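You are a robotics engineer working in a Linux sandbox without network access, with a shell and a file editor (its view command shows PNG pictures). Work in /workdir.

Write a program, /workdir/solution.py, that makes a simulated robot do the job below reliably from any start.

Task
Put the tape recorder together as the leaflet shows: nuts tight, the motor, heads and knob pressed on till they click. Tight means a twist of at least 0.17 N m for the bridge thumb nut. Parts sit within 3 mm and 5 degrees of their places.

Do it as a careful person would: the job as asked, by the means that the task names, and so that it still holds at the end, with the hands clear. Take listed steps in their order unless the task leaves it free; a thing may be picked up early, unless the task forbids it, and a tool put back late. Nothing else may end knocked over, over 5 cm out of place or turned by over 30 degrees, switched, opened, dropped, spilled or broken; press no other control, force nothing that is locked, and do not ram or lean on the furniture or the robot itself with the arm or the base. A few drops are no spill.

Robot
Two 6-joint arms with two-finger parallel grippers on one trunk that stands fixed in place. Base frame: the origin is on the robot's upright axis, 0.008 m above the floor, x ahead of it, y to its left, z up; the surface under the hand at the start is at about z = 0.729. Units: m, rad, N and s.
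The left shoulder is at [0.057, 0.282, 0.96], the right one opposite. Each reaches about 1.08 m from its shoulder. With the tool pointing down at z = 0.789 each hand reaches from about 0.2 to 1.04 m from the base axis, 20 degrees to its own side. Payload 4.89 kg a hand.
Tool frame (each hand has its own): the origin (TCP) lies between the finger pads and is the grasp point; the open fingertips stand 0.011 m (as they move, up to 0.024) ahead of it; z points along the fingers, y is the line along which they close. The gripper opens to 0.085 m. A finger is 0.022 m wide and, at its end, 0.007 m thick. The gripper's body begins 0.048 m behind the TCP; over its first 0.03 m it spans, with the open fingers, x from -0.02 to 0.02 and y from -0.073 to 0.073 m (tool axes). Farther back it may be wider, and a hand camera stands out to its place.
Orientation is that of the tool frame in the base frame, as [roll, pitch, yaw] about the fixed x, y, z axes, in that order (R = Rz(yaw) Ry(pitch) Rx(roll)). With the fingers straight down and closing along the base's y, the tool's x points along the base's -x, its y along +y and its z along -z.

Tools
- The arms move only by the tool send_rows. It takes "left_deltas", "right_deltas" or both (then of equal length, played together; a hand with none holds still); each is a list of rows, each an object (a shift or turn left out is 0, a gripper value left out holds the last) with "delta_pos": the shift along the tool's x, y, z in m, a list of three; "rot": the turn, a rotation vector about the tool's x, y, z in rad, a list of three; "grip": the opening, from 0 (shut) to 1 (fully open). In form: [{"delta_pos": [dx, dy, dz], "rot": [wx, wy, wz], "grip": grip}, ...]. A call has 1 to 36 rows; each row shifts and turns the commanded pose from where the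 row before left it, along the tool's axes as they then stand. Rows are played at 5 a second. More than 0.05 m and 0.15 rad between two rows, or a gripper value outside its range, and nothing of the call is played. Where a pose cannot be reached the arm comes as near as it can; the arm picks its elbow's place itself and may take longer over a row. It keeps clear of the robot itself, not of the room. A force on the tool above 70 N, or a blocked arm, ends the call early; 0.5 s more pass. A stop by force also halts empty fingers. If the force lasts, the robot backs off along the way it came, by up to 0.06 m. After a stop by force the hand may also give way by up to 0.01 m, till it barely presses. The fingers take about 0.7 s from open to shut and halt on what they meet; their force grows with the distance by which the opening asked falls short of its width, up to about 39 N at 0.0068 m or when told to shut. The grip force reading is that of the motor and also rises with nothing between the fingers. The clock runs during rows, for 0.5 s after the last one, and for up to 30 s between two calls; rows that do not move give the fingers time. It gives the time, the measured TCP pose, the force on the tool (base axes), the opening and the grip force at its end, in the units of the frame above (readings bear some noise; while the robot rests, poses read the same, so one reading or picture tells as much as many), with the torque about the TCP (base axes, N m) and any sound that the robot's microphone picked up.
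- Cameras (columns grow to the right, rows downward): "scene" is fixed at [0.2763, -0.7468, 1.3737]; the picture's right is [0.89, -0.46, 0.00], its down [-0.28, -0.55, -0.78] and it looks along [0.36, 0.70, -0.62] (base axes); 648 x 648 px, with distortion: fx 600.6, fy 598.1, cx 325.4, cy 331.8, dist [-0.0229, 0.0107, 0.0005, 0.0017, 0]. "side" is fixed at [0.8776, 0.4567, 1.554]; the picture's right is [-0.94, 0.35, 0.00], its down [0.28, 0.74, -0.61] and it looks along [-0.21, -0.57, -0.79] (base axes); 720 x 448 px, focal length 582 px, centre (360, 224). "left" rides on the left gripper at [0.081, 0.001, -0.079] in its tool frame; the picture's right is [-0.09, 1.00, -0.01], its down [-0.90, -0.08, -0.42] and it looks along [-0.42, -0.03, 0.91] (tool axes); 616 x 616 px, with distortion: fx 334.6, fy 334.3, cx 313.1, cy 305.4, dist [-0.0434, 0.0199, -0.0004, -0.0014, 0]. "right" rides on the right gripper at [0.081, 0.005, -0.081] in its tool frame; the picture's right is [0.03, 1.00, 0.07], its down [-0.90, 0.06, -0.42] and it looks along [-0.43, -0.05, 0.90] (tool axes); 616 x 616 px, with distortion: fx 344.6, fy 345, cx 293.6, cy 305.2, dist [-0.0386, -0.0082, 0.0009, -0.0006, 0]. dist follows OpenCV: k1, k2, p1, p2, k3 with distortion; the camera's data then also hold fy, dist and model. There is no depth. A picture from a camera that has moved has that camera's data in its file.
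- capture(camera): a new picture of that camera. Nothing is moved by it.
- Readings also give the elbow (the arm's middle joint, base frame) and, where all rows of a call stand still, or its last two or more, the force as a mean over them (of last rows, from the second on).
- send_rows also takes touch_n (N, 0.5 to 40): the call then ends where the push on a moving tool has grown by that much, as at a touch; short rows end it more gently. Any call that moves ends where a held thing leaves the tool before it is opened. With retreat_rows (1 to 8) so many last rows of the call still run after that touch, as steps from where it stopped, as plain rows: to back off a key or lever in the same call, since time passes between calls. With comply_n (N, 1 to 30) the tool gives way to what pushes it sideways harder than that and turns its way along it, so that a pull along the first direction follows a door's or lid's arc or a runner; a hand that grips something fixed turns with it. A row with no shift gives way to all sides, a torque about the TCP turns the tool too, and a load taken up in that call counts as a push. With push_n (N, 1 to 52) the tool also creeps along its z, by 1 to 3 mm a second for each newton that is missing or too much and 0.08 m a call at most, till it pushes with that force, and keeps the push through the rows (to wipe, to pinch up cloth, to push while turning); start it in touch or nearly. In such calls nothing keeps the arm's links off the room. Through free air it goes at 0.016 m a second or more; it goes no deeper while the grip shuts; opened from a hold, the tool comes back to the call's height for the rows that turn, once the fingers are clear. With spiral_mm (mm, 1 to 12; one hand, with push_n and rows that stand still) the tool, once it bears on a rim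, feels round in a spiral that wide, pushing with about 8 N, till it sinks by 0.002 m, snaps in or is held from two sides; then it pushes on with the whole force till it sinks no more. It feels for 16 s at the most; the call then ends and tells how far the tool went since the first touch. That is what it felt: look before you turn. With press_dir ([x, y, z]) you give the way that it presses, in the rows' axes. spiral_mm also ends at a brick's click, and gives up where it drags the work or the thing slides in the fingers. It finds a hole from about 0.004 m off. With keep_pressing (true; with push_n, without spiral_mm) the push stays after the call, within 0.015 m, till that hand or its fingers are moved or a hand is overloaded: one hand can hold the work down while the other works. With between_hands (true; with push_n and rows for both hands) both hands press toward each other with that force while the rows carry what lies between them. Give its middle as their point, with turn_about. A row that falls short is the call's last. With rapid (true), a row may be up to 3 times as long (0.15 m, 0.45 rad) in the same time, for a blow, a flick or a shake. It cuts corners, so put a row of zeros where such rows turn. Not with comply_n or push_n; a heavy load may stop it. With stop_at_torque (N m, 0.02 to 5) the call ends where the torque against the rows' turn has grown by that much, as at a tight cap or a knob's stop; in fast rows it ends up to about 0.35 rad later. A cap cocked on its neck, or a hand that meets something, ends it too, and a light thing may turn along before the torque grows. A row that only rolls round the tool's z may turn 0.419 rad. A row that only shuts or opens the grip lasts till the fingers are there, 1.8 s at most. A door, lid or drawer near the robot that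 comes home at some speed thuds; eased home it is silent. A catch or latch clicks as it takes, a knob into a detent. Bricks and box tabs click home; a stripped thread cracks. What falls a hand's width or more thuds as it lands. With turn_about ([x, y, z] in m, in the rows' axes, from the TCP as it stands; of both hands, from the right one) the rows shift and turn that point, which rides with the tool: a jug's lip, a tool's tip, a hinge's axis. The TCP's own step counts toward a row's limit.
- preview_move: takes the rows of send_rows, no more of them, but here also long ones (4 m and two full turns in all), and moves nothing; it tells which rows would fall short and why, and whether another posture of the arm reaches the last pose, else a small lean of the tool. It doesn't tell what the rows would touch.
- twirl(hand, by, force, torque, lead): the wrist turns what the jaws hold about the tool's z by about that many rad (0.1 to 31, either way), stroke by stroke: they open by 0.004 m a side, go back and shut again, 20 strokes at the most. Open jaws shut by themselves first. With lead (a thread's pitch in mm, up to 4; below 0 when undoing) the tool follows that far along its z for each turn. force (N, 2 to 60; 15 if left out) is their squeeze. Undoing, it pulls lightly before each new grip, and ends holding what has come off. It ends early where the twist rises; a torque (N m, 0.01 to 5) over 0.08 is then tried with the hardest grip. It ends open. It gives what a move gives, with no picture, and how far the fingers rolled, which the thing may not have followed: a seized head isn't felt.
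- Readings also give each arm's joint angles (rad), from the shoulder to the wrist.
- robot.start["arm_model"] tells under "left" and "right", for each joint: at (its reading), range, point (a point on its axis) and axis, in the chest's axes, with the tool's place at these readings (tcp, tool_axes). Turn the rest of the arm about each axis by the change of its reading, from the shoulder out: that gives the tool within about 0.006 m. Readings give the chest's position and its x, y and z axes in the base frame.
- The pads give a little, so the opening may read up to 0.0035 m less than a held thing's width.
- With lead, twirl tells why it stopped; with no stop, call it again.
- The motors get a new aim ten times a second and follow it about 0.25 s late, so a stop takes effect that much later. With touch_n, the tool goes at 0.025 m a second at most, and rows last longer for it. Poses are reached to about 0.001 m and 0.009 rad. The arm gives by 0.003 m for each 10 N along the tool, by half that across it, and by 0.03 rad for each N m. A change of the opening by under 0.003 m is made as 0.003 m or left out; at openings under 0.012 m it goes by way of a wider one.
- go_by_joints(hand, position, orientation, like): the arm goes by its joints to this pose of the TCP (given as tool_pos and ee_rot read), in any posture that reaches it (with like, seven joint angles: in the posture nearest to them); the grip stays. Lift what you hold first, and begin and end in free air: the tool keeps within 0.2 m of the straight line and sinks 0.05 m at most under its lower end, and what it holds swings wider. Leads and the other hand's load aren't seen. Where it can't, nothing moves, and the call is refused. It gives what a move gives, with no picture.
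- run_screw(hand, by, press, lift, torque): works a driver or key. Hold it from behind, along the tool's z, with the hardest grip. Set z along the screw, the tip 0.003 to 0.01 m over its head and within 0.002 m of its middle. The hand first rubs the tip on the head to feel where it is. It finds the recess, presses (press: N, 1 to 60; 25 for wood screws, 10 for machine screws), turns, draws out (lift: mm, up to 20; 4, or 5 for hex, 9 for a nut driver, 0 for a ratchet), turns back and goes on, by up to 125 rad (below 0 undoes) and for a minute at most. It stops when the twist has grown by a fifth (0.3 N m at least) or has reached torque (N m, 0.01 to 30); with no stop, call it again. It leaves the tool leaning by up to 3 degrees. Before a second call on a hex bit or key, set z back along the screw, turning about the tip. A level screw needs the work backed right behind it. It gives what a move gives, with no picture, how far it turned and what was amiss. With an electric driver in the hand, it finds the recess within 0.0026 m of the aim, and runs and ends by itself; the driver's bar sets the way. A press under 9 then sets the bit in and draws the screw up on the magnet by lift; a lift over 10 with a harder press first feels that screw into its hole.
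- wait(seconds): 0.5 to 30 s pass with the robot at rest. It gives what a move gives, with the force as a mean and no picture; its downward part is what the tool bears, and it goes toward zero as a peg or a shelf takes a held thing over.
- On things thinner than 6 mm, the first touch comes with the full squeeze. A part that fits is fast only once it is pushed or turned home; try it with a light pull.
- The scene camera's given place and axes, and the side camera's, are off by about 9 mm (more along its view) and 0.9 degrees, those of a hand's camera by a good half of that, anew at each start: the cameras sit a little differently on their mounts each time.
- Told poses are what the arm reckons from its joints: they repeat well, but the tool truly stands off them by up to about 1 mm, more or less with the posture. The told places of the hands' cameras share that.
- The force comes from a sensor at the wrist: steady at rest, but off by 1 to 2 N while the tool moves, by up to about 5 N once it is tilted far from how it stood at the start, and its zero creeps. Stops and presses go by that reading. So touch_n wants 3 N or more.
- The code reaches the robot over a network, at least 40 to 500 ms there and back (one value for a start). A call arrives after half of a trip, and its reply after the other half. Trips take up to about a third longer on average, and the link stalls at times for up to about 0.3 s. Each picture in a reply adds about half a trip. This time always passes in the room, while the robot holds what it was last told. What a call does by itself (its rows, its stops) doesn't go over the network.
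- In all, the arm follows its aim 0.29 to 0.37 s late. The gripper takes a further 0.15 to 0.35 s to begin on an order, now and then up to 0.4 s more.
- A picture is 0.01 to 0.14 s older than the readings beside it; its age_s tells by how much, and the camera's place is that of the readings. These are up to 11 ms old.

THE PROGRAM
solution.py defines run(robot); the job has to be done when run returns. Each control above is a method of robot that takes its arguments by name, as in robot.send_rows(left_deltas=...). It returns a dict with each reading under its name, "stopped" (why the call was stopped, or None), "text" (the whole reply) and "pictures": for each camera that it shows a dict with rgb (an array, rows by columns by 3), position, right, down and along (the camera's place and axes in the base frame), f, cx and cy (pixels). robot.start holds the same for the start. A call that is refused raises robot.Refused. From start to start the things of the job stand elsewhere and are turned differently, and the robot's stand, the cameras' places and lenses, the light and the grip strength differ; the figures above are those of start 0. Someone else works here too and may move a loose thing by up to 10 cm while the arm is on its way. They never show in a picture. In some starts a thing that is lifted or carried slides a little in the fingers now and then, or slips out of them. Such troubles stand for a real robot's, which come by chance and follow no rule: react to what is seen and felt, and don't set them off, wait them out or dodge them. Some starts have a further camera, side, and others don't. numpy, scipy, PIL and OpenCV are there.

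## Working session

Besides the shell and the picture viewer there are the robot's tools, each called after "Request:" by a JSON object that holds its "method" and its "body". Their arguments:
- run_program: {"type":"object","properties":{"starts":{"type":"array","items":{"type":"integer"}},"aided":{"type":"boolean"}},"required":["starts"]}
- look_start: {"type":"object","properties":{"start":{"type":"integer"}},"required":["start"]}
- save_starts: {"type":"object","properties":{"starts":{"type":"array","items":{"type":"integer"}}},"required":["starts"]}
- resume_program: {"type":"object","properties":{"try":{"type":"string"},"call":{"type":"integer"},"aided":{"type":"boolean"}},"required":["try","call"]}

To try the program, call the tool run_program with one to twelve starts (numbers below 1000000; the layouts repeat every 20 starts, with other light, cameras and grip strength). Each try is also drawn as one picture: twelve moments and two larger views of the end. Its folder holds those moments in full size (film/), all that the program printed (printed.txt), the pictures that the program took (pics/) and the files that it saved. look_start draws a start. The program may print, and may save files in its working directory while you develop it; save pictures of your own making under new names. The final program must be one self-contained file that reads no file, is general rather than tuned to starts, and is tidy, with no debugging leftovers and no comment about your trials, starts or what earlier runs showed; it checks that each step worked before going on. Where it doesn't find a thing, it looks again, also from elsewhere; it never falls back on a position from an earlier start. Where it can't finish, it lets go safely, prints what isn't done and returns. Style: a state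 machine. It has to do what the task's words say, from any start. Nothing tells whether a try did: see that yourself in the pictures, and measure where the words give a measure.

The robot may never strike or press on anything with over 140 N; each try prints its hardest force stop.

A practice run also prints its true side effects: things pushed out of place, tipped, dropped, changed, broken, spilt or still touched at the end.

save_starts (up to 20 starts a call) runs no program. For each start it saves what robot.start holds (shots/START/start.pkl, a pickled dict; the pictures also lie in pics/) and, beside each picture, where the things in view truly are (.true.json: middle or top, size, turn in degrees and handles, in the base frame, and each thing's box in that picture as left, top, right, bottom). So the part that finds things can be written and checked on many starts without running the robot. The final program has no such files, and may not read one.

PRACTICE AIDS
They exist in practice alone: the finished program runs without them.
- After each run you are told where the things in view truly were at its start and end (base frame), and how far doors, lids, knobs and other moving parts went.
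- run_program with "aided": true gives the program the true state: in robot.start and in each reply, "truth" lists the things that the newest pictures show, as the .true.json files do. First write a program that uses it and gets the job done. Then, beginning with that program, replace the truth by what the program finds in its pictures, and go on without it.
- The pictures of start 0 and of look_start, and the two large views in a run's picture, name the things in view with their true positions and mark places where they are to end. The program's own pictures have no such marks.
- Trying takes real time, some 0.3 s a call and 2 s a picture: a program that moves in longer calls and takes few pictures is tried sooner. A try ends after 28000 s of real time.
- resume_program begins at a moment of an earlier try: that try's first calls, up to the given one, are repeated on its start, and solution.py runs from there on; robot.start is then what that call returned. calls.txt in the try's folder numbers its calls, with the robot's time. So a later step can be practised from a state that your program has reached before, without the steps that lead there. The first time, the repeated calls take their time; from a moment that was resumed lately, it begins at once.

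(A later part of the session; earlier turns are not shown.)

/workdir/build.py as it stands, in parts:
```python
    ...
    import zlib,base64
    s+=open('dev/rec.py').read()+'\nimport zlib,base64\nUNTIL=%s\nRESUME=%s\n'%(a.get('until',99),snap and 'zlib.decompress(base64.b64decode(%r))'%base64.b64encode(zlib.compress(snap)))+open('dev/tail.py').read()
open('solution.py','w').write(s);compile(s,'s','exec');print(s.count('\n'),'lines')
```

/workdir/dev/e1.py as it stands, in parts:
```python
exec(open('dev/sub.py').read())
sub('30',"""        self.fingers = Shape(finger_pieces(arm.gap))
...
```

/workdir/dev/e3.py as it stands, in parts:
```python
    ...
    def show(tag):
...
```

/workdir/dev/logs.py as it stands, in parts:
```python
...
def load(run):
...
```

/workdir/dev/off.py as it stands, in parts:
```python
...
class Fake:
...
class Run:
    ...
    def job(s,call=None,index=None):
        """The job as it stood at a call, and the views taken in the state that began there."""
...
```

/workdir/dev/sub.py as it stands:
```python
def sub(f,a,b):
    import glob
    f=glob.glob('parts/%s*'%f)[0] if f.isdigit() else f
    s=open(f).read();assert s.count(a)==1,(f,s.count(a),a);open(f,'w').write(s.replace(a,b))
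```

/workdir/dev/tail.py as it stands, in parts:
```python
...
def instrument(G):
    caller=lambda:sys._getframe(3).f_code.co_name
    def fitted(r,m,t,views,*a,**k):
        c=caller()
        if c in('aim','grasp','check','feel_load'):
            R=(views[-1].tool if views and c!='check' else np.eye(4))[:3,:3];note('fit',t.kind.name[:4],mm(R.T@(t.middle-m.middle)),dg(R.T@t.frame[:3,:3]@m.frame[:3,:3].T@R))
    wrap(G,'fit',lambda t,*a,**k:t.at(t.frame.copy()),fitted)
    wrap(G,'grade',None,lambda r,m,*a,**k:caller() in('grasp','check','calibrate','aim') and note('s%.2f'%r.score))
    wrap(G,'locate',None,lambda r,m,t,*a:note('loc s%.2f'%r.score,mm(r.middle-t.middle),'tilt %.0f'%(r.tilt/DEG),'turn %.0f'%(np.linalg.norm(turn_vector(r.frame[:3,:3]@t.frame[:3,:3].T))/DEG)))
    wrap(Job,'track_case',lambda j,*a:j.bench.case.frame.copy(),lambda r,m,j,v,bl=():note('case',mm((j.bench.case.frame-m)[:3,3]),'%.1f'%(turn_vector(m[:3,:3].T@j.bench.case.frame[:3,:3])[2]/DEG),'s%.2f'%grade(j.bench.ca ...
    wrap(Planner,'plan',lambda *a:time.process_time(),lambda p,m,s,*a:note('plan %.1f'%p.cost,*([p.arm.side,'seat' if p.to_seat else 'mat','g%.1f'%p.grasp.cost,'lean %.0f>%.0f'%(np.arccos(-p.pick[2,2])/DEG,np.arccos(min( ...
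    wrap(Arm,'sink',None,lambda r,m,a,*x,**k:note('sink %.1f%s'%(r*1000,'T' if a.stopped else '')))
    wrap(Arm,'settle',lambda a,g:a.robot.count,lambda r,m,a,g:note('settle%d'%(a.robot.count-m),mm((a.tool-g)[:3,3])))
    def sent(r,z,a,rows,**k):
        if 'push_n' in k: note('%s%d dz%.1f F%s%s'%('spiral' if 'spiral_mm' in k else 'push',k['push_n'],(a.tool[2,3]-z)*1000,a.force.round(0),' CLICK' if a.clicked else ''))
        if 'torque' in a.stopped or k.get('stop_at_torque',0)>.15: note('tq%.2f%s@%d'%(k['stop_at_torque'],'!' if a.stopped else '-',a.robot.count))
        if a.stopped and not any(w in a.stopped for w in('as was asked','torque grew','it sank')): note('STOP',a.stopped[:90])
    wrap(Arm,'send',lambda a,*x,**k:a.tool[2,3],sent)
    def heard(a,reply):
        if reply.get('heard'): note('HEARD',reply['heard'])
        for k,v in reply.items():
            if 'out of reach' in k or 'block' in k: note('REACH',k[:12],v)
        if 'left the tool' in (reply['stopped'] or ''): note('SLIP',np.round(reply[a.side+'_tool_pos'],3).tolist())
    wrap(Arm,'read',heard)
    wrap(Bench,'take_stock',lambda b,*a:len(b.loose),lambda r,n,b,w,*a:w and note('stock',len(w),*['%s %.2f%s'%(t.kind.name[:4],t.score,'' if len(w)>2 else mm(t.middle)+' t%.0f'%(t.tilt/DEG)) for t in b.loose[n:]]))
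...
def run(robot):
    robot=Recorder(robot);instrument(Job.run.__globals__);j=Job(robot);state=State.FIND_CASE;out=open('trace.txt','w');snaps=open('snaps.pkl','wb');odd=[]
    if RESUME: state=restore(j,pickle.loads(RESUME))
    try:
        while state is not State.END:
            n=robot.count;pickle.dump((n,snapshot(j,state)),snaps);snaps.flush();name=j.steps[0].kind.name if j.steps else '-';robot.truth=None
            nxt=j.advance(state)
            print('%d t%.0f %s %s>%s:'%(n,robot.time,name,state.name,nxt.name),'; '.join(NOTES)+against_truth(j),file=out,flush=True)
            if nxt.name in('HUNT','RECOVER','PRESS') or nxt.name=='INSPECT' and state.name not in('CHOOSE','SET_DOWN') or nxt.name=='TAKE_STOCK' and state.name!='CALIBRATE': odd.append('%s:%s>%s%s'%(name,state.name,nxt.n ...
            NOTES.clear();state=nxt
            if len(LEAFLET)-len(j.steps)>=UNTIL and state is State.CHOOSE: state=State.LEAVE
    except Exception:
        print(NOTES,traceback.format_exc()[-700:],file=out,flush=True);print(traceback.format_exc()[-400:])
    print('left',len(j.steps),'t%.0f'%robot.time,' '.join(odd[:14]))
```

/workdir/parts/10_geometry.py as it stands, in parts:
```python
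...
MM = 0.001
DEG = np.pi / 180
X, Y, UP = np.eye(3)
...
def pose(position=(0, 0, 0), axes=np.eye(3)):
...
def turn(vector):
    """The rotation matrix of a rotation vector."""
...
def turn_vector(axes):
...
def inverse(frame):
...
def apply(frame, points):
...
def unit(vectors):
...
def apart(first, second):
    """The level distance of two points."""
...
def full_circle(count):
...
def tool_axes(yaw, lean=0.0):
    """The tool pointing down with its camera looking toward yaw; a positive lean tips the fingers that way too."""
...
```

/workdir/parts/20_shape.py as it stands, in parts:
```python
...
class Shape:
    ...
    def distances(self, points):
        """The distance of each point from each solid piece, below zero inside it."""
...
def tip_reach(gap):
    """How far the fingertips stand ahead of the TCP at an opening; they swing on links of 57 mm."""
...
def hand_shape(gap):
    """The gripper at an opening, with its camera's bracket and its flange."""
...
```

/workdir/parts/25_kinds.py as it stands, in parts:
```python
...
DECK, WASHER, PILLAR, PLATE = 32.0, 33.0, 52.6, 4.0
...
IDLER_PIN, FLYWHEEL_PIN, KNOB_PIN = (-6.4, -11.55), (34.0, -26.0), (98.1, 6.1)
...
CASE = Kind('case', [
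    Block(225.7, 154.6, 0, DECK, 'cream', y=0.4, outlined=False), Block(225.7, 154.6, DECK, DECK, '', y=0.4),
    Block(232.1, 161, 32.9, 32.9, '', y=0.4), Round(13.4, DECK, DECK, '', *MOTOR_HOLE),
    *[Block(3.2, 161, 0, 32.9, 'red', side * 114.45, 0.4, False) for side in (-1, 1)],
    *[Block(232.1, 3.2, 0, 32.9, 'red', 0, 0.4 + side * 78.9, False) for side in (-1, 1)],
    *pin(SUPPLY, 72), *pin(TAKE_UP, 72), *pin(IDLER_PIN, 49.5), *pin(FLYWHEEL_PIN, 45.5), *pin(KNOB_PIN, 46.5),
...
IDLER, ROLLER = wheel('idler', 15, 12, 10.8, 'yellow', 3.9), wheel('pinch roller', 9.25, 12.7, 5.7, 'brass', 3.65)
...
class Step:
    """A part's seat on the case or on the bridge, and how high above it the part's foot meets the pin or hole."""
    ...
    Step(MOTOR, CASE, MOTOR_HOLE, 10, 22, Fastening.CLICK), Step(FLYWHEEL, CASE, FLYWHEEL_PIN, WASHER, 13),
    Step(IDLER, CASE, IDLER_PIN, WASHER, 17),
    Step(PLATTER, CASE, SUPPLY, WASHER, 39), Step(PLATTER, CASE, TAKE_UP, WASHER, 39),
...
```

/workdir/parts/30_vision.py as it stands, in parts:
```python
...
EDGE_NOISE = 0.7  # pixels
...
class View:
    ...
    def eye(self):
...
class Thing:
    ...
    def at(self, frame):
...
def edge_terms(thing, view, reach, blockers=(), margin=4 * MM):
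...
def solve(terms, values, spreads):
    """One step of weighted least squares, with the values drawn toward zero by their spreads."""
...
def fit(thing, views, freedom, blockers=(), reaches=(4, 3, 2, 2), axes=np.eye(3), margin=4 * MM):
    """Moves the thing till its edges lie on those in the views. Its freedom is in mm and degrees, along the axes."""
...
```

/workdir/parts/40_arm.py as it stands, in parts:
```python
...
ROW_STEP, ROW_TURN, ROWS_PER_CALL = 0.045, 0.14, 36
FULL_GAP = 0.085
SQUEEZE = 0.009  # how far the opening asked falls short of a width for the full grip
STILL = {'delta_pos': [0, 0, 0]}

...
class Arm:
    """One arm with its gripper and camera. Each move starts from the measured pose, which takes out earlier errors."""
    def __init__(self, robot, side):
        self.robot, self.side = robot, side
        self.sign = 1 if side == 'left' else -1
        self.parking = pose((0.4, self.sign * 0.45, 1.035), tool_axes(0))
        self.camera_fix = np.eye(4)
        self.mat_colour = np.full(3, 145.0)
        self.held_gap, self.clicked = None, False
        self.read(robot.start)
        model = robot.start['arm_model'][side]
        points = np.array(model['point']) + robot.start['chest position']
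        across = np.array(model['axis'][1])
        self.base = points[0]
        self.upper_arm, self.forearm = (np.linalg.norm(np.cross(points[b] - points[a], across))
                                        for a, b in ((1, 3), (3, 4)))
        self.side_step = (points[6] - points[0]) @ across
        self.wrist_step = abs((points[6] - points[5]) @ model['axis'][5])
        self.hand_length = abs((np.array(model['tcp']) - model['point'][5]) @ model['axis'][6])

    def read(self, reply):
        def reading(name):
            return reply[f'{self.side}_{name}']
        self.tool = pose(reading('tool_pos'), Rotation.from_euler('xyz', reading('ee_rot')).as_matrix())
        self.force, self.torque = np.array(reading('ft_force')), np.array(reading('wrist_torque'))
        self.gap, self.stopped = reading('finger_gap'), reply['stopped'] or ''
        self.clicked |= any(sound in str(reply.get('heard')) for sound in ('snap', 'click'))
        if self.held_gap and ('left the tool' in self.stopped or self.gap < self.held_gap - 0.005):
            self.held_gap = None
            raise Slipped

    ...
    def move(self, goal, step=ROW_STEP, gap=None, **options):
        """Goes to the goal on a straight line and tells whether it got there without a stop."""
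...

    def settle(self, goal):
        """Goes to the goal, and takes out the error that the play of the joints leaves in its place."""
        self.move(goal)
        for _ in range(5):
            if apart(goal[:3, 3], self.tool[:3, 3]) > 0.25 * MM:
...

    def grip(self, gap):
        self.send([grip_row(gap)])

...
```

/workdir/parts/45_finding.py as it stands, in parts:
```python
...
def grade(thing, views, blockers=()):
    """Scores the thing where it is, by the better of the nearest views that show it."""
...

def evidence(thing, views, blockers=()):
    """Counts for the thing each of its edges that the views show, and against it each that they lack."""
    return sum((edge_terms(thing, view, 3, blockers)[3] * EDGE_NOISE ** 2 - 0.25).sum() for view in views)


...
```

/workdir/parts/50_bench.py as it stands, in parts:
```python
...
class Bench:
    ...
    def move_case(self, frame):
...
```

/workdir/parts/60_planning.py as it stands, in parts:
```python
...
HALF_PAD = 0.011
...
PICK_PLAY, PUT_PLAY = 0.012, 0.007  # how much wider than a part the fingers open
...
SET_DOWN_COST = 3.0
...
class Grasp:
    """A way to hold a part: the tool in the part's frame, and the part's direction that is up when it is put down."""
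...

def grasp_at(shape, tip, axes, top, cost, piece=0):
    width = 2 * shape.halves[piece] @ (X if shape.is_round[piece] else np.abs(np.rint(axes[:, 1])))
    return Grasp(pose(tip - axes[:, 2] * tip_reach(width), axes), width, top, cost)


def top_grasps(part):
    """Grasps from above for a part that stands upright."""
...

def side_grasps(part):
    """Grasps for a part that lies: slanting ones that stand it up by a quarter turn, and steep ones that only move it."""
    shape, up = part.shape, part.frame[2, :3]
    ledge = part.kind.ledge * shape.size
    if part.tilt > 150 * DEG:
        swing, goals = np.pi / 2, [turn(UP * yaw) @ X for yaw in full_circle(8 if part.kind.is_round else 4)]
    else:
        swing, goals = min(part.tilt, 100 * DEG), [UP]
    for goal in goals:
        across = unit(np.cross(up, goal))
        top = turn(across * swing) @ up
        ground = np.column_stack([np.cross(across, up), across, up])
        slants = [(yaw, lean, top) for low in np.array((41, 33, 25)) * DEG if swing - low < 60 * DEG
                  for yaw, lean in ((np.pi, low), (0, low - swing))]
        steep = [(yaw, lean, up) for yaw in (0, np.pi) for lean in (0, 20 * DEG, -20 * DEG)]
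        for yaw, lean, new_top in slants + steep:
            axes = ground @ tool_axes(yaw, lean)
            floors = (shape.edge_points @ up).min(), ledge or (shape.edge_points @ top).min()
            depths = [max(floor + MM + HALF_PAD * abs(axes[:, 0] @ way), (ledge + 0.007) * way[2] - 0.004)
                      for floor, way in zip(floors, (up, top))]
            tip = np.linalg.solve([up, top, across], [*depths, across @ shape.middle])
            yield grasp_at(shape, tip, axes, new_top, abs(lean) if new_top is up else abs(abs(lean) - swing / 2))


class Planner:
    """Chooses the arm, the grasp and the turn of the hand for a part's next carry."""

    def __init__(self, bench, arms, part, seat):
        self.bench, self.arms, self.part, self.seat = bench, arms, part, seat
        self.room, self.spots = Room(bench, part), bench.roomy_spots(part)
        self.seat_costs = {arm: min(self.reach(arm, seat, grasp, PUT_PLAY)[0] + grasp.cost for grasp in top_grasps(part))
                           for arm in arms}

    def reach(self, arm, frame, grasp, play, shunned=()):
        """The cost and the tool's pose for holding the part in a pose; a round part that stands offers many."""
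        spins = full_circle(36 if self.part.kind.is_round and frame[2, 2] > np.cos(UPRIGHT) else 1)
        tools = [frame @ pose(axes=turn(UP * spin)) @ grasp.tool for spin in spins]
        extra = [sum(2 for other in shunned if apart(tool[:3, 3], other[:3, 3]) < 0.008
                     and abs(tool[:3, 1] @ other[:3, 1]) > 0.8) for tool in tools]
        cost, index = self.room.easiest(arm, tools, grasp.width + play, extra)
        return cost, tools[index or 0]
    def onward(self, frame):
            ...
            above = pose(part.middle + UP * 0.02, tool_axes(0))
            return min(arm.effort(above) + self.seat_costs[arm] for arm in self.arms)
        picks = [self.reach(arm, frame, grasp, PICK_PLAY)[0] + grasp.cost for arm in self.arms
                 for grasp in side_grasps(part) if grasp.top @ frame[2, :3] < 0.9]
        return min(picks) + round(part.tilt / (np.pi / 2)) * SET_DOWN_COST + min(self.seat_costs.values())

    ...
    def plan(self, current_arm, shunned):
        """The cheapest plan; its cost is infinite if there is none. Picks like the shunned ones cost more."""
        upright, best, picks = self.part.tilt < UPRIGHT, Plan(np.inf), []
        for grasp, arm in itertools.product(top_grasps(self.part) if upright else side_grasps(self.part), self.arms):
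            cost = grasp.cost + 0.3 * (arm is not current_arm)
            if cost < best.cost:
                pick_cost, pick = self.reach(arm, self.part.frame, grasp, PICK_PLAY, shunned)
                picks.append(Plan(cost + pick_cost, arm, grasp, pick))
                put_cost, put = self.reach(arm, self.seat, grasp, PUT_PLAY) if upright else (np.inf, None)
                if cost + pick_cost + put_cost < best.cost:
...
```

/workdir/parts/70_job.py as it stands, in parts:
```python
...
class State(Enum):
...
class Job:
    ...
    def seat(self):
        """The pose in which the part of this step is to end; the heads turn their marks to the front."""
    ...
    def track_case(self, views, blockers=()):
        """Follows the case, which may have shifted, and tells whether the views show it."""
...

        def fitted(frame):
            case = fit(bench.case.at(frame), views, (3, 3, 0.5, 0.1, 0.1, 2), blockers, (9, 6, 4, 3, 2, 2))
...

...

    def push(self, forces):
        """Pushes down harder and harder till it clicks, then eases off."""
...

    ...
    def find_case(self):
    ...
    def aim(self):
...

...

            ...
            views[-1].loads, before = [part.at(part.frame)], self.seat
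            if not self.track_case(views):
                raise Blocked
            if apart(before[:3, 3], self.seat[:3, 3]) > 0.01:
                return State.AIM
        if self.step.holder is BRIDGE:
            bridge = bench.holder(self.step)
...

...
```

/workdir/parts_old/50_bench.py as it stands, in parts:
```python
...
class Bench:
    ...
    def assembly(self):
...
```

```bash
cd /workdir && cat > dev/e2.py <<'E'
exec(open('dev/sub.py').read())
sub('45','''def evidence(thing, views, blockers=()):
    """Counts for the thing each of its edges that the views show, and against it each that they lack."""
    return sum((edge_terms(thing, view, 3, blockers)[3] * EDGE_NOISE ** 2 - 0.25).sum() for view in views)
''','''def edge_matches(thing, views, blockers):
    """From zero to one, how well the views bear out each point of the thing's edges that they should show."""
    return np.concatenate([[], *[edge_terms(thing, view, 3, blockers)[3] for view in views]]) * EDGE_NOISE ** 2


def evidence(thing, views, blockers=()):
    """Counts for the thing each of its edges that the views show, and against it each that they lack."""
    return (edge_matches(thing, views, blockers) - 0.25).sum()


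def support(thing, views, blockers=()):
    """The share of the thing's edges that the views bear out; few edges in sight count for less."""
    matches = edge_matches(thing, views, blockers)
    return matches.sum() / (len(matches) + 20)
''')
s=open('parts/70_job.py').read();a=s.index('        def fitted(frame):');b=s.index('    def push(self')
open('parts/70_job.py','w').write(s[:a]+'''        def follow(frame):
            case = fit(bench.case.at(frame), views, (3, 3, 0.5, 0.1, 0.1, 2), blockers, (9, 6, 4, 3, 2, 2))
            found = support(case, views, blockers) > 0.35 and frame[:3, 0] @ bench.case.frame[:3, 0] > 0
            if found:
                bench.move_case(case.frame)
            return found

        if follow(bench.case.frame):
            return True
        moved = find_case(views, bench.case.frame[:3, 3], 0.13, [bench.scale])[0]
        return moved.score > 0.1 and follow(moved.frame)

'''+s[b:])
sub('70','''            if not self.track_case(views):
                raise Blocked
            if apart(before[:3, 3], self.seat[:3, 3]) > 0.01:
                return State.AIM
''','''            if not self.track_case(views) and not first:
                raise Blocked
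            if apart(before[:3, 3], self.seat[:3, 3]) > 0.01:
                return State.AIM
''')
sub('25',"Step(IDLER, CASE, IDLER_PIN, WASHER, 17)","Step(IDLER, CASE, IDLER_PIN, WASHER + 1, 16)")
s=open('parts/40_arm.py').read();a=s.index('    def settle(self');b=s.index('    def grip(self')
open('parts/40_arm.py','w').write(s[:a]+'''    def jacobian(self):
        """How the TCP shifts and the tool turns with each of the six joints."""
        frame, columns = np.eye(4), []
        for point, axis, angle in zip(self.joint_points, self.joint_axes, self.joints - self.first_joints):
            way = frame[:3, :3] @ axis
            columns.append([*np.cross(way, self.tool[:3, 3] - apply(frame, point)), *way])
            frame = frame @ pose(point, turn(axis * angle)) @ pose(-point)
        return np.delete(columns, 2, axis=0)

    def settle(self, goal):
        """Goes to the goal, then picks among the joints' smallest steps those that bring the tool nearest to it."""
        self.move(goal)
        steps = np.array(list(itertools.product(range(-2, 3), repeat=6))) * JOINT_STEP @ self.jacobian()
        for _ in range(3):
            missing = np.append(goal[:3, 3] - self.tool[:3, 3], turn_vector(goal[:3, :3] @ self.tool[:3, :3].T))
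            if np.hypot(*missing[:2]) > 0.2 * MM:
                best = steps[np.linalg.norm((steps - missing) / (0.1, 0.1, 1, 4, 4, 4), axis=1).argmin()]
                self.move(pose(self.tool[:3, 3] + best[:3], turn(best[3:]) @ self.tool[:3, :3]))

'''+s[b:])
sub('40',"""        points = np.array(model['point']) + robot.start['chest position']
        across = np.array(model['axis'][1])
""","""        self.joint_points = points = np.array(model['point']) + robot.start['chest position']
        self.joint_axes, self.first_joints = np.array(model['axis']), np.array(model['at'])
        across = self.joint_axes[1]
""")
sub('40',"""        self.force, self.torque = np.array(reading('ft_force')), np.array(reading('wrist_torque'))
""","""        self.force, self.joints = np.array(reading('ft_force')), np.array(reading('joint angles'))
""")
sub('40',"FULL_GAP = 0.085\n","FULL_GAP = 0.085\nJOINT_STEP = 0.1 * DEG  # the joints stop only at whole steps\n")
s=open('parts/60_planning.py').read();a=s.index('def side_grasps');b=s.index('class Planner')
open('parts/60_planning.py','w').write(s[:a]+'''def side_grasps(part):
    """Slanting grasps by which a quarter turn of the hand stands up a part that lies, or lays down one that is upside down."""
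    shape, up = part.shape, part.frame[2, :3]
    ledge = part.kind.ledge * shape.size
    if part.tilt > 150 * DEG:
        swing, goals = np.pi / 2, [turn(UP * yaw) @ X for yaw in full_circle(8 if part.kind.is_round else 4)]
    else:
        swing, goals = min(part.tilt, 100 * DEG), [UP]
    for goal, low, yaw in itertools.product(goals, np.array((41, 33, 25)) * DEG, (0, np.pi)):
        across = unit(np.cross(up, goal))
        top, lean = turn(across * swing) @ up, low if yaw else low - swing
        axes = np.column_stack([np.cross(across, up), across, up]) @ tool_axes(yaw, lean)
        floors = (shape.edge_points @ up).min(), ledge or (shape.edge_points @ top).min()
        depths = [max(floor + MM + HALF_PAD * abs(axes[:, 0] @ way), (ledge + 0.007) * way[2] - 0.004)
                  for floor, way in zip(floors, (up, top))]
        tip = np.linalg.solve([up, top, across], [*depths, across @ shape.middle])
        if swing - low < 60 * DEG < swing and (part.kind.is_round or np.abs(across).max() > 0.97):
            yield grasp_at(shape, tip, axes, top, abs(abs(lean) - swing / 2))


def steep_grasps(part):
    """Grasps from above that only move a part, however it lies: across one of its thicker pieces, or end to end."""
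    shape, up = part.shape, part.frame[2, :3]
    holds = [(shape.middle, UP, shape.height, 1)]
    for piece in np.flatnonzero(shape.halves.min(axis=1) > 1.7 * MM):
        ways = [unit(np.cross(up, UP) + 1e-6 * X)] if shape.is_round[piece] else np.eye(3)
        holds += [(shape.middles[piece], way, piece_width(shape, piece, way), min(piece, 1)) for way in ways]
    for (middle, way, width, cost), yaw, lean in itertools.product(holds, (0, np.pi), (0, 20 * DEG, -20 * DEG)):
        if abs(way @ up) < 0.6:
            along = unit(np.cross(way, up))
            axes = np.column_stack([along, way, np.cross(along, way)]) @ tool_axes(yaw, lean)
            corner = np.abs(up @ axes[:, :2]) @ (HALF_PAD, width / 2 + 0.012)
            deepest = min((middle @ up - (shape.edge_points @ up).min() - MM - corner) / -(axes[:, 2] @ up), 0.01)
            for depth, shift in itertools.product({deepest, min(deepest, 2 * MM)}, (0, -0.005, 0.005)):
                tool = pose(middle + axes @ (shift, 0, depth - tip_reach(width)), axes)
                inside = hand_shape(width).distances(apply(inverse(tool), shape.edge_points)).min() < -0.3 * MM
                if depth > 0 and not inside:
                    yield Grasp(tool, width, up, cost + abs(lean) + 100 * (abs(shift) + deepest - depth + apart(middle, UP) / 3))


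'''+s[b:])
sub('60',"""def grasp_at(shape, tip, axes, top, cost, piece=0):
    width = 2 * shape.halves[piece] @ (X if shape.is_round[piece] else np.abs(np.rint(axes[:, 1])))
""","""def piece_width(shape, piece, way):
    return 2 * shape.halves[piece] @ (X if shape.is_round[piece] else np.abs(np.rint(way)))


def grasp_at(shape, tip, axes, top, cost, piece=0):
    width = piece_width(shape, piece, axes[:, 1])
""")
sub('60',"""for arm in self.arms
                 for grasp in side_grasps(part) if grasp.top @ frame[2, :3] < 0.9]
        return min(picks) +""","""for arm in self.arms for grasp in side_grasps(part)]
        return min(picks, default=1) +""")
sub('60',"""        for grasp, arm in itertools.product(top_grasps(self.part) if upright else side_grasps(self.part), self.arms):
            cost = grasp.cost + 0.3 * (arm is not current_arm)
            if cost < best.cost:
""","""        grasps = [(grasp, upright) for grasp in (top_grasps if upright else side_grasps)(self.part)]
        for (grasp, fits), arm in itertools.product(grasps + [(grasp, False) for grasp in steep_grasps(self.part)], self.arms):
            cost = grasp.cost + 0.3 * (arm is not current_arm)
            if cost + (0 if fits else SET_DOWN_COST) < best.cost:
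""")
sub('60',"PUT_PLAY) if upright else","PUT_PLAY) if fits else")
E
python dev/e2.py; cat > dev/t2.py <<'E'
exec(open('dev/off.py').read())
R=Run('015_start5');j,V=R.job(83)
t=time.time();p=Planner(j.bench,j.arms,j.part,j.seat).plan(j.arm,[]);print(p.cost,p.grasp and (p.grasp.width,p.grasp.cost),time.time()-t)
b=j.bench
for th in b.loose: print(th.kind.name,len(list(steep_grasps(th))),end='; ')
R=Run('015_start3');j,V=R.job(168);a=j.arm;a.held_gap=None
for i in(170,171,172):
    a.read(R.L[i][2]);J=a.jacobian();q=a.joints;p=a.tool[:3,3];a.read(R.L[i+1][2]);print(np.rint((a.joints-q)/JOINT_STEP),(np.delete(np.rint((a.joints-q)/JOINT_STEP),2)*JOINT_STEP@J)[:3]*1000,(a.tool[:3,3]-p)*1000)
E
python dev/t2.py; cat dev/p1.py | head -30
```

```text
8.698963751102188 (np.float64(0.02409912091224422), np.float64(1.5)) 0.6322100162506104
knob 36; flywheel 72; empty reel 20; full reel 0; platter 34; erase head 72; thumb nut 36; thumb nut 36; pinch roller 24; platter 40; play head 72; idler 24; exec(open('dev/off.py').read())
for run in SURVEYS:
    n=int(run[14:]);j=Job(Fake(pickle.load(open('shots/%d/start.pkl'%n,'rb'))));b=j.bench=bench_of(n);line='%d: '%n;T=0
    while j.steps:
        parts=[t for t in b.loose if t.kind is j.step.kind]
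        if not parts: b.assembly.append(Thing(j.step.kind,b.shape(j.step.kind),j.seat));j.steps.pop(0);continue
        j.choose();line+=j.part.kind.name[:3]
        for k in range(4):
            t0=time.time();p=Planner(b,j.arms,j.part,j.seat).plan(j.nearest_arm(j.part.middle),[]);T=max(T,time.time()-t0)
            if not p.arm: line+=' NONE';break
            line+=' %s%.1f'%(p.arm.side[0],p.cost)+('/%.0f'%(np.arccos(min(1,-p.pick[2,2]))/DEG) if p.pick[2,2]>-.99 else '');j.part.frame=p.put@inverse(p.grasp.tool);j.arm=p.arm
            if p.to_seat: break
        line+='|';j.part.frame=j.seat;b.loose.remove(j.part);b.assembly.append(j.part);j.steps.pop(0)
    print(line,'%.0fs'%T,flush=True)parts/20_shape.py:122: RuntimeWarning: invalid value encountered in sqrt
  return np.sqrt(0.057 ** 2 - ((gap - 0.0127) / 2) ** 2) - 0.0326
Traceback (most recent call last):
  File "/workdir/dev/t2.py", line 5, in <module>
    for th in b.loose: print(th.kind.name,len(list(steep_grasps(th))),end='; ')
                                              ~~~~^^^^^^^^^^^^^^^^^^
  File "parts/60_planning.py", line 143, in steep_grasps
    inside = hand_shape(width).distances(apply(inverse(tool), shape.edge_points)).min() < -0.3 * MM
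             ~~~~~~~~~~^^^^^^^
  File "parts/20_shape.py", line 138, in hand_shape
    return Shape([*finger_pieces(gap), Block(160, 60, -125, -80, '', x=19), Round(46, -190, -85, '')])
  File "parts/20_shape.py", line 46, in __init__
    edges += [self._rims(i) if self.is_round[i] else self._borders(i)
                                                     ~~~~~~~~~~~~~^^^
  File "parts/20_shape.py", line 66, in _borders
    count = int(np.clip(round(np.sqrt(half[axis] / MM)) * 2, 2, 24))
                        ~~~~~^^^^^^^^^^^^^^^^^^^^^^^^^^
ValueError: cannot convert float NaN to integer
```

```bash
cd /workdir && cat > dev/e3.py <<'E'
exec(open('dev/sub.py').read())
sub('60',"""    holds = [(shape.middle, UP, shape.height, 1)]
    for piece in np.flatnonzero(shape.halves.min(axis=1) > 1.7 * MM):
""","""    holds = [(shape.middle, UP, shape.height, 1)] if part.kind.is_round else []
    for piece in np.flatnonzero(shape.solid):
""")
sub('60',"across one of its thicker pieces","across one of its pieces")
sub('60',"if abs(way @ up) < 0.6:","if abs(way @ up) < 0.6 and 0.004 < width < FULL_GAP - PICK_PLAY:")
E
python dev/e3.py; python dev/t2.py; time python dev/p1.py
```

```text
8.698963751102188 (np.float64(0.02409912091224422), np.float64(1.5)) 0.697545051574707
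knob 36; flywheel 72; empty reel 62; full reel 42; platter 34; erase head 48; thumb nut 36; thumb nut 36; pinch roller 24; platter 40; play head 48; idler 24; bridge 220; tape guide 36; tape guide 36; motor 88; [ 0.  2.  0. -2.  0.  1.  0.] [ 0.9  0.  -1.3] [ 0.1  1.4 -0.9]
[-1. -1.  0.  1.  0. -1. -1.] [ 0.4 -1.   0.6] [ 0.6 -1.8  1. ]
[ 1.  1.  0. -1.  1.  1.  1.] [-0.1  1.2 -0.5] [-0.7  1.3 -1.3]
0: mot l3.3/43 l0.2|fly l0.2|idl r0.1|pla r0.0|pla r0.6|bri l0.2|thu r0.0|thu l0.3|pla l3.3/48 l0.3|era r6.5 r3.3/48 r0.1|tap r3.8|tap r2.7|pin r3.0|emp r0.0|ful r0.0|kno r0.2| 1s
1: mot l3.9/25 l0.1|fly l0.0|idl r0.2|pla l0.0|pla l0.0|bri l0.1|thu l0.0|thu l0.1|pla l6.3 l3.3/41 l0.1|era l3.5/50 l0.1|tap l2.6|tap l2.3|pin l2.8|emp l0.0|ful r0.4|kno r0.1| 1s
2: mot l3.5/33 l0.1|fly l0.0|idl r0.2|pla l0.0|pla r0.1|bri r0.2|thu r0.2|thu r0.1|pla r4.2/41 r0.3|era r3.4/50 r0.3|tap l2.7|tap r2.4|pin l3.4|emp l0.2|ful l0.0|kno l0.1| 2s
3: mot l3.8/41 l0.1|fly l0.0|idl r0.2|pla l0.0|pla l0.0|bri r0.3|thu l0.0|thu r0.4|pla l3.3/48 l0.1|era l3.4/41 l0.1|tap r2.1|tap r1.6|pin r2.3|emp r0.1|ful l0.0|kno r0.1| 1s
5: mot l3.2/41 l0.1|fly l0.1|idl r0.0|pla r1.0/15|pla l1.1/15|bri l0.2|thu l0.0|thu r0.0|pla l5.0/33 l0.2|era r3.6/41 r0.1|tap r3.8|tap r2.7|pin r3.0|emp r0.0|ful l1.0/15|kno r0.2| 1s
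7: mot l6.8 l3.2/42 l0.0|fly l3.8|idl r0.1|pla l0.4|pla r0.3|bri r0.2/19|thu l0.0|thu l0.1|pla r3.3/49 r0.2|era r6.4 r3.3/41 r0.2|tap l2.2|tap r1.8|pin l2.4|emp r0.4|ful r0.8|kno l0.2| 1s
8: mot l3.2/41 l0.0|fly l0.0|idl l0.0|pla r0.0|pla l0.1|bri r0.1|thu l0.0|thu l0.0|pla r6.4 r3.2/49 r0.1|era r3.6/41 r0.3|tap r2.7|tap r2.4|pin r2.9|emp r0.0|ful r0.0|kno r0.1| 1s
9: mot r3.2/40 r0.1|fly l0.1|idl l0.2|pla r0.0|pla r0.0|bri r0.1|thu r0.1|thu r0.0|pla r3.6/49 r0.1|era r3.4/49 r0.1|tap r2.9|tap r2.5|pin r3.0|emp r1.3/14|ful l0.0|kno r1.6/15| 1s
12: mot l3.3/41 l0.1|fly l0.1|idl l0.1|pla l0.0|pla r0.0|bri r0.2|thu l0.0|thu l0.1|pla r6.8 r3.2/49 r0.1|era r6.5 r3.2/49 r0.1|tap r2.1|tap r1.7|pin r2.2|emp r0.0|ful r0.0|kno r0.0| 1s
14: mot l3.5/42 r0.4|fly l2.1/15|idl r0.5|pla r0.0|pla r1.0/15|bri r1.1|thu r0.0|thu r0.1|pla l3.4/48 r0.7|era l3.8/48 l1.2/15|tap r2.4|tap r2.0|pin r2.6|emp l2.1/30|ful r0.0|kno r1.6/15| 1s
16: mot r4.1/41 r0.1|fly l0.1|idl l0.1|pla r0.0|pla r0.0|bri r1.0|thu r0.1|thu r0.0|pla r6.4 r3.2/49 r0.1|era l3.2/41 l0.2|tap r2.8|tap r2.3|pin l3.0|emp r0.0|ful l3.1/29|kno r0.5| 1s
18: mot l3.2/41 l0.1|fly l2.6/30|idl r0.0|pla r0.0|pla r0.0|bri r0.1|thu r0.1|thu r0.0|pla l6.4 l3.3/41 l0.2|era r6.3/33 r0.4|tap l3.8|tap r2.7|pin l3.0|emp r0.0|ful r0.0|kno r0.2| 1s
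real	1m36.783s
user	1m35.837s
sys	0m0.302s
```

```bash
cd /workdir && cat > dev/t3.py <<'E'
exec(open('dev/off.py').read())
R=Run('015_start3');j,V=R.job(168);a=j.arm;a.held_gap=None
m=R.L[0][2]['arm_model'][a.side]
for k in range(7): print(m['at'][k],m['point'][k],m['axis'][k])
print(a.side,a.joints,a.tool[:3,3]);print(a.jacobian())
frame=np.eye(4)
for point, axis, angle in zip(a.joint_points, a.joint_axes, a.joints - a.first_joints): frame = frame @ pose(point, turn(axis * angle)) @ pose(-point)
print(apply(frame,np.array(m['tcp'])+R.L[0][2]['chest position'])*1000,a.tool[:3,3]*1000)
E
python dev/t3.py
```

```text
0.33894 [0.06, -0.42, 0.0] [0.0, 0.0, 1.0]
0.35378 [0.0141, -0.2899, 0.0] [-0.3325, 0.9431, 0.0]
0.0 [0.0141, -0.2899, 0.0] [0.0, 0.0, 0.0]
1.50168 [0.1965, -0.3644, 0.3987] [-0.3325, 0.9431, 0.0]
1.8572 [0.5513, -0.2393, 0.2886] [0.3325, -0.9431, 0.0]
1.57045 [0.5091, -0.1196, 0.2886] [-0.9431, -0.3325, -0.0018]
0.33999 [0.6036, -0.0862, 0.1888] [0.0015, 0.001, -1.0]
right [ 0.6  1.1  0.   0.8  1.9  1.6 -0.5] [0.7 0.1 0.8]
[[-0.6  0.6  0.   0.   0.   1. ]
 [-0.1 -0.1 -0.8 -0.5  0.9  0. ]
 [-0.3 -0.2 -0.5 -0.5  0.9  0. ]
 [ 0.2  0.1  0.1  0.5 -0.9  0. ]
 [ 0.1 -0.2  0.  -0.9 -0.5  0. ]
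 [-0.   0.   0.  -0.  -0.  -1. ]]
[705.5 134.  802.4] [705.5 133.5 802. ]
```

```bash
cd /workdir && cat > dev/t3.py <<'E'
exec(open('dev/off.py').read())
D=[];E=[]
for run in glob.glob('runs/015_*'):
    L=load(run);arms={s:Arm(Fake(L[0][2]),s) for s in('left','right')}
    for line in [l for l in open(run+'/trace.txt') if 'settle6' in l]:
        a0=int(line.split()[0]);prev=None
        for i in range(a0+1,a0+7):
            n,k,r=L[i];sd=[s for s in('left','right') if s+'_deltas' in k][0];a=arms[sd];a.read(L[i-1][2] if L[i-1][0]!='capture' else L[i-2][2]);T0=a.tool;q0=a.joints;J=a.jacobian();a.read(r)
            ask=np.r_[T0[:3,:3]@np.sum([x['delta_pos'] for x in k[sd+'_deltas']],0),T0[:3,:3]@np.sum([x['rot'] for x in k[sd+'_deltas']],0)]
            got=np.r_[(a.tool-T0)[:3,3],turn_vector(a.tool[:3,:3]@T0[:3,:3].T)]
            qa=np.linalg.solve(J.T,ask)*1000;qg=np.linalg.solve(J.T,got)*1000;dq=np.delete(np.rint((a.joints-q0)/JOINT_STEP),2)*JOINT_STEP
            if prev is not None: D.append((prev,qa,qg));E.append((dq@J-got)[:3]*1000)
            prev=qa
D=np.array(D);print(np.std(E,axis=0))
im=np.full((300,900,3),255,np.uint8)
for c,jn in enumerate((0,1,2)):
    cv2.line(im,(c*300,300),(c*300+300,0),(200,200,200));cv2.line(im,(c*300+150,300),(c*300+150,0),(200,200,200));cv2.line(im,(0,150),(900,150),(200,200,200))
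    for p,x,y in D[:,:,jn]: cv2.circle(im,(int(c*300+150+x*40),int(150-y*40)),2,(0,0,255) if p*x<0 else (255,0,0),-1)
cv2.imwrite('v/a.png',im)
E
python dev/t3.py
```

```text
[0.5 0.4 0.7]
```

View /workdir/v/a.png

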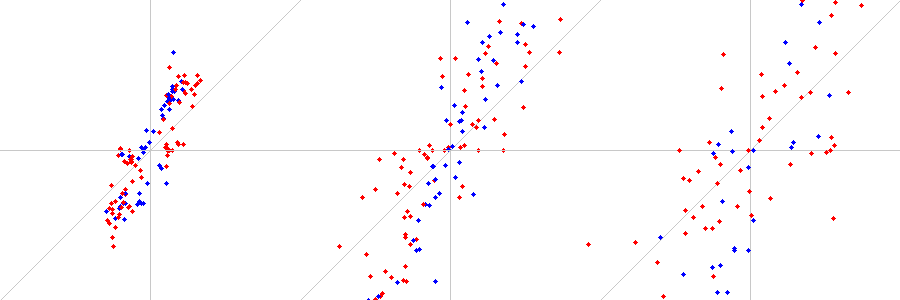

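```bash
cd /workdir && python - <<'E'
exec(open('dev/sub.py').read())
sub('dev/tail.py',"'s%.2f'%grade(j.bench.case.at(j.bench.case.frame),v,[*j.bench.assembly[1:],*bl]).score","'s%.2f'%support(j.bench.case,v,[*j.bench.assembly[1:],*bl])")
sub('dev/tail.py',"' '.join(odd[:14])","' '.join('%s*%d'%x if x[1]>1 else x[0] for x in Counter(odd).items())")
E
python build.py
```

```text
1871 lines
```

Request:
{"method": "run_program", "body": {"starts": [3,5,8], "aided": true}}

```text
start 3: the program ran to its end; ended at 1419 s after 750 calls; force stops 0; side effects: tr nut0 on the floor; picture: runs/016_start3/film.png
truly, at the start (base frame, m): tape recorder case middle [0.718, 0.128, 0.776], turned -87.0 degrees; capstan flywheel middle [0.655, 0.342, 0.76], turned -158.0 degrees; idler wheel middle [0.762, -0.101, 0.744], turned 15.0 degrees; reel platter middle [0.564, 0.288, 0.747], turned -139.0 degrees; reel platter middle [0.556, 0.217, 0.747], turned 90.0 degrees; head bridge middle [0.513, -0.097, 0.749], turned -71.0 degrees; pinch roller middle [0.608, 0.053, 0.745], turned 16.0 degrees; tape guide middle [0.863, -0.216, 0.745], turned -179.0 degrees; tape guide middle [0.687, -0.094, 0.745], turned 76.0 degrees; full tape reel middle [0.795, 0.379, 0.744], turned -78.0 degrees; empty tape reel middle [0.701, -0.186, 0.744], turned -49.0 degrees; tape motor middle [0.555, 0.35, 0.754], turned -108.0 degrees; bridge thumb nut middle [0.474, 0.101, 0.746], turned 43.0 degrees; bridge thumb nut middle [0.826, -0.053, 0.746], turned -5.0 degrees; erase head middle [0.592, -0.005, 0.745], turned -131.0 degrees; play head middle [0.504, 0.221, 0.745], turned -30.0 degrees
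truly, at the end (base frame, m): tape recorder case middle [0.717, 0.128, 0.776], turned -88.0 degrees; capstan flywheel middle [0.69, 0.091, 0.795], turned -146.0 degrees; idler wheel middle [0.704, 0.134, 0.781], turned 67.0 degrees; reel platter middle [0.762, 0.077, 0.783], turned -162.0 degrees; reel platter middle [0.758, 0.181, 0.783], turned 93.0 degrees; head bridge middle [0.676, 0.126, 0.803], turned -88.0 degrees; pinch roller middle [0.608, 0.117, 0.745], turned 14.0 degrees; tape guide middle [0.863, -0.216, 0.745], turned -179.0 degrees; tape guide middle [0.687, -0.094, 0.745], turned 76.0 degrees; full tape reel middle [0.795, 0.379, 0.744], turned -78.0 degrees; empty tape reel middle [0.701, -0.186, 0.744], turned -49.0 degrees; tape motor middle [0.711, 0.157, 0.768], turned -49.0 degrees; bridge thumb nut middle [0.834, -1.693, 0.013], turned 158.0 degrees; bridge thumb nut middle [0.672, 0.201, 0.805], turned -53.0 degrees; erase head middle [0.627, -0.022, 0.745], turned 125.0 degrees; play head middle [0.504, 0.221, 0.745], turned -30.0 degrees
Not fitted: thumb nut, play head, erase head, tape guide, tape guide, pinch roller, empty reel, full reel, knob
left 9 t1419 bridge:AIM>HUNT(slip)*2 bridge:CHOOSE>TAKE_STOCK thumb nut:AIM>HUNT(slip) thumb nut:GRASP>INSPECT*2 thumb nut:INSPECT>HUNT*8 thumb nut:CHOOSE>TAKE_STOCK*5

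start 5: the program ran to its end; ended at 1055 s after 596 calls; force stops 0; side effects: tr nut1 was turned back after it was tightened; picture: runs/016_start5/film.png
truly, at the start (base frame, m): tape recorder case middle [0.819, -0.041, 0.765], turned -97.0 degrees; capstan flywheel middle [0.888, 0.121, 0.751], turned 80.0 degrees; idler wheel middle [0.871, -0.361, 0.737], turned 53.0 degrees; reel platter middle [0.809, -0.206, 0.74], turned 89.0 degrees; reel platter middle [0.878, 0.215, 0.74], turned 53.0 degrees; head bridge middle [0.622, 0.02, 0.747], turned -89.0 degrees; pinch roller middle [0.677, -0.302, 0.738], turned 99.0 degrees; tape guide middle [0.649, -0.206, 0.738], turned 176.0 degrees; tape guide middle [0.784, -0.319, 0.738], turned -100.0 degrees; full tape reel middle [0.69, 0.21, 0.737], turned 5.0 degrees; empty tape reel middle [0.722, -0.384, 0.737], turned 11.0 degrees; tape motor middle [0.758, 0.133, 0.746], turned -96.0 degrees; bridge thumb nut middle [0.808, 0.169, 0.739], turned -86.0 degrees; bridge thumb nut middle [0.612, -0.267, 0.739], turned -29.0 degrees; erase head middle [0.589, -0.292, 0.738], turned 32.0 degrees; play head middle [0.637, 0.219, 0.738], turned 23.0 degrees
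truly, at the end (base frame, m): tape recorder case middle [0.797, -0.138, 0.765], turned -92.0 degrees; capstan flywheel middle [0.771, -0.169, 0.783], turned 106.0 degrees; idler wheel middle [0.786, -0.132, 0.77], turned 131.0 degrees; reel platter middle [0.837, -0.093, 0.772], turned 78.0 degrees; reel platter middle [0.833, -0.186, 0.772], turned 26.0 degrees; head bridge middle [0.761, -0.138, 0.789], turned -93.0 degrees; pinch roller middle [0.677, -0.302, 0.738], turned 99.0 degrees; tape guide middle [0.649, -0.206, 0.738], turned 176.0 degrees; tape guide middle [0.784, -0.319, 0.738], turned -100.0 degrees; full tape reel middle [0.69, 0.21, 0.737], turned 5.0 degrees; empty tape reel middle [0.722, -0.384, 0.737], turned 11.0 degrees; tape motor middle [0.794, -0.112, 0.758], turned -102.0 degrees; bridge thumb nut middle [0.762, -0.07, 0.792], turned -22.0 degrees; bridge thumb nut middle [0.757, -0.204, 0.797], turned -135.0 degrees; erase head middle [0.589, -0.292, 0.738], turned 32.0 degrees; play head middle [0.637, 0.219, 0.738], turned 23.0 degrees
Not fitted: thumb nut, play head, erase head, tape guide, tape guide, pinch roller, empty reel, full reel, knob
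left 9 t1055 thumb nut:TIGHTEN>RECOVER*3 thumb nut:RECOVER>INSPECT*3 thumb nut:GRASP>INSPECT*5 thumb nut:AIM>RECOVER thumb nut:SET_DOWN>HUNT(slip) thumb nut:CHOOSE>TAKE_STOCK thumb nut:INSPECT>INSPECT*3

start 8: the program ran to its end; ended at 2016 s after 870 calls; force stops 0; side effects: none; picture: runs/016_start8/film.png
truly, at the start (base frame, m): tape recorder case middle [0.679, -0.028, 0.78], turned 173.0 degrees; capstan flywheel middle [0.564, 0.168, 0.765], turned 58.0 degrees; idler wheel middle [0.483, 0.085, 0.751], turned -71.0 degrees; reel platter middle [0.511, 0.235, 0.754], turned -128.0 degrees; reel platter middle [0.752, -0.253, 0.754], turned -170.0 degrees; head bridge middle [0.491, -0.095, 0.764], turned -76.0 degrees; pinch roller middle [0.722, -0.378, 0.751], turned 78.0 degrees; tape guide middle [0.545, -0.253, 0.752], turned -82.0 degrees; tape guide middle [0.77, -0.39, 0.752], turned 75.0 degrees; full tape reel middle [0.672, -0.263, 0.751], turned 100.0 degrees; empty tape reel middle [0.663, -0.397, 0.751], turned -95.0 degrees; tape motor middle [0.685, 0.25, 0.76], turned 49.0 degrees; bridge thumb nut middle [0.689, 0.13, 0.752], turned -64.0 degrees; bridge thumb nut middle [0.453, 0.2, 0.752], turned 162.0 degrees; erase head middle [0.721, 0.074, 0.751], turned -143.0 degrees; play head middle [0.795, -0.268, 0.751], turned 94.0 degrees
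truly, at the end (base frame, m): tape recorder case middle [0.679, -0.027, 0.78], turned 173.0 degrees; capstan flywheel middle [0.649, 0.002, 0.798], turned 21.0 degrees; idler wheel middle [0.686, -0.017, 0.784], turned -79.0 degrees; reel platter middle [0.627, -0.061, 0.786], turned -165.0 degrees; reel platter middle [0.722, -0.073, 0.786], turned -149.0 degrees; head bridge middle [0.684, 0.009, 0.804], turned 173.0 degrees; pinch roller middle [0.722, -0.378, 0.751], turned 78.0 degrees; tape guide middle [0.545, -0.253, 0.752], turned -82.0 degrees; tape guide middle [0.77, -0.39, 0.752], turned 75.0 degrees; full tape reel middle [0.672, -0.263, 0.751], turned 100.0 degrees; empty tape reel middle [0.663, -0.397, 0.751], turned -95.0 degrees; tape motor middle [0.706, -0.026, 0.772], turned 164.0 degrees; bridge thumb nut middle [0.752, 0.003, 0.807], turned 70.0 degrees; bridge thumb nut middle [0.615, 0.02, 0.807], turned -106.0 degrees; erase head middle [0.741, 0.095, 0.753], turned -120.0 degrees; play head middle [0.683, 0.001, 0.808], turned -8.0 degrees
Not fitted: erase head, tape guide, tape guide, pinch roller, empty reel, full reel, knob
left 7 t2016 platter:GRASP>INSPECT platter:INSPECT>HUNT erase head:AIM>RECOVER*8
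```

```bash
cd /workdir; cat runs/016_start*/trace.txt | grep -o "settle[0-9] ([^)]*)" | tr '\n' ' '; echo; grep -h -A2 "SLIP" runs/016_start3/trace.txt | cut -c1-220; echo; grep "thumb nut" runs/016_start5/trace.txt | grep -v "CHOOSE>INS" | cut -c1-250 | sed -n 4,22p
```

```text
settle4 (0.6 -0.3 -0.3) settle4 (-0.5 0.1 -0.2) settle4 (0.1 -0.9 -0.7) settle4 (-0.5 -0.4 -0.0) settle1 (-0.0 -0.2 -0.2) settle1 (-0.1 -0.1 0.3) settle4 (0.5 0.7 0.3) settle4 (-0.2 0.3 -0.0) settle3 (0.1 0.1 0.4) settle4 (-0.6 -0.2 -0.0) settle4 (0.3 -0.6 -0.4) settle4 (0.3 -0.5 0.1) settle4 (0.3 -0.7 -0.2) settle4 (-0.1 -0.1 -1.1) settle4 (-0.3 0.2 -0.2) settle1 (0.0 0.1 0.3) settle4 (-0.1 -0.3 -0.7) settle1 (0.1 0.2 -0.7) settle1 (-0.0 0.0 0.6) settle4 (1.1 0.3 0.8) settle4 (-0.1 -0.3 -0.6) settle4 (-0.5 -0.0 0.2) settle3 (-0.1 -0.2 1.4) settle4 (0.2 0.1 1.0) 
254 t442 bridge AIM>HUNT: SLIP [0.513, -0.097, 0.82] TRUE (-0.3 0.8 -60.4) t0 y0
255 t460 bridge HUNT>CHOOSE: case (-0.1 -0.7 1.2) 0.0 s0.62 ; stock 1 brid 0.51(513.4 -96.4 750.1) t1
265 t460 bridge CHOOSE>INSPECT: 
--
277 t493 bridge AIM>HUNT: SLIP [0.603, 0.026, 0.857] TRUE (-12.6 -23.1 -88.0) t6 y34
279 t509 bridge HUNT>CHOOSE: case (-0.0 -0.2 -0.6) 0.0 s0.70 ; stock 1; stock 1
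288 t509 bridge CHOOSE>TAKE_STOCK: 
--
373 t686 thumb nut AIM>HUNT: HEARD thud; SLIP [0.553, 0.142, 0.864] TRUE (-141.3 -58.4 -121.2) t104 y0
375 t700 thumb nut HUNT>CHOOSE: HEARD thud, thud, thud; case (0.1 -0.4 0.0) -0.0 s0.64 ; stock 1 thum 0.21(605.3 53.1 745.5) t1
384 t700 thumb nut CHOOSE>INSPECT: 

292 t494 thumb nut INSERT>CHECK: settle4 (-0.1 -0.1 -1.1); sink 7.7T TRUE (0.2 -0.6 -0.4) t0 y0
298 t503 thumb nut CHECK>TIGHTEN: case (-0.1 -0.2 0.2) 0.0 s0.68 ; fit thum (-0.0 0.4 -0.0) <1.1 1.0 -0.0>; s0.46 TRUE (0.2 -0.3 -0.6) t0 y0
305 t653 thumb nut TIGHTEN>CHECK: tq0.10!@333; tq0.22!@337; tq0.30!@341; tq0.30!@345 TRUE (0.2 -0.3 -5.6) t0 y0
346 t662 thumb nut CHECK>CHOOSE: case (-0.1 0.3 -0.1) 0.1 s0.70 ; fit thum (-0.1 0.3 -1.3) <1.4 1.1 0.0>; s0.38
353 t674 thumb nut INSPECT>GRASP: loc s0.59 (0.5 0.0 -0.1) tilt 1 turn 1; plan 0.0 right seat g0.0 lean 1>0 0s TRUE (-0.1 0.1 0.3) t0 y0
360 t686 thumb nut GRASP>AIM: fit thum (0.2 -0.1 -0.0) <0.1 0.0 -0.0>; s0.53 TRUE (0.1 1.2 0.2) t0 y0
366 t698 thumb nut AIM>INSERT: case (0.4 0.1 0.0) -0.1 s0.74 ; case (-0.0 -0.2 -0.0) 0.1 s0.69 ; fit thum (0.0 -0.3 -0.2) <-0.3 -0.8 -0.0> TRUE (-0.5 0.3 -0.3) t1 y0
374 t704 thumb nut INSERT>CHECK: settle4 (-0.3 0.2 -0.2); sink 7.3T TRUE (-0.6 0.6 -0.0) t0 y0
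380 t713 thumb nut CHECK>TIGHTEN: case (-0.1 -0.1 -0.4) -0.2 s0.66 ; fit thum (-0.1 -0.1 -1.2) <-1.2 0.6 -0.0>; s0.42 TRUE (-0.6 0.4 -0.2) t0 y0
387 t718 thumb nut TIGHTEN>RECOVER:  TRUE (-0.6 0.4 -0.2) t0 y0
389 t720 thumb nut RECOVER>INSPECT:  TRUE (-0.6 0.4 -0.2) t0 y0
390 t729 thumb nut INSPECT>GRASP: loc s0.39 (0.1 -0.1 0.1) tilt 3 turn 2; plan 0.0 right seat g0.0 lean 3>1 0s TRUE (-0.8 0.5 -0.3) t0 y0
397 t739 thumb nut GRASP>AIM: fit thum (0.1 -0.1 -0.0) <-0.1 0.1 0.2>; s0.37 TRUE (-0.7 0.6 -0.3) t0 y0
403 t747 thumb nut AIM>CHECK: case (0.0 0.0 0.0) -0.0 s0.12 LOST; SLIP [0.773, -0.102, 0.857] TRUE (2.6 -5.4 -37.4) t0 y0
408 t755 thumb nut CHECK>TIGHTEN: case (0.0 0.0 0.0) -0.0 s0.22 LOST; fit thum (0.2 -0.6 -0.4) <2.7 1.1 0.0>; s0.21 TRUE (2.1 -4.1 4.5) t0 y0
414 t761 thumb nut TIGHTEN>RECOVER:  TRUE (2.1 -4.1 4.5) t0 y0
416 t762 thumb nut RECOVER>INSPECT:  TRUE (2.1 -4.1 4.5) t0 y0
417 t772 thumb nut INSPECT>GRASP: loc s0.24 (0.1 -0.6 0.4) tilt 2 turn 1; plan 0.0 right seat g0.0 lean 2>1 0s TRUE (1.9 -3.5 4.0) t0 y0
424 t778 thumb nut GRASP>INSPECT: fit thum (0.7 0.0 -0.0) <-0.0 -0.0 0.0>; s0.10 TRUE (1.9 -3.5 4.0) t0 y0
```

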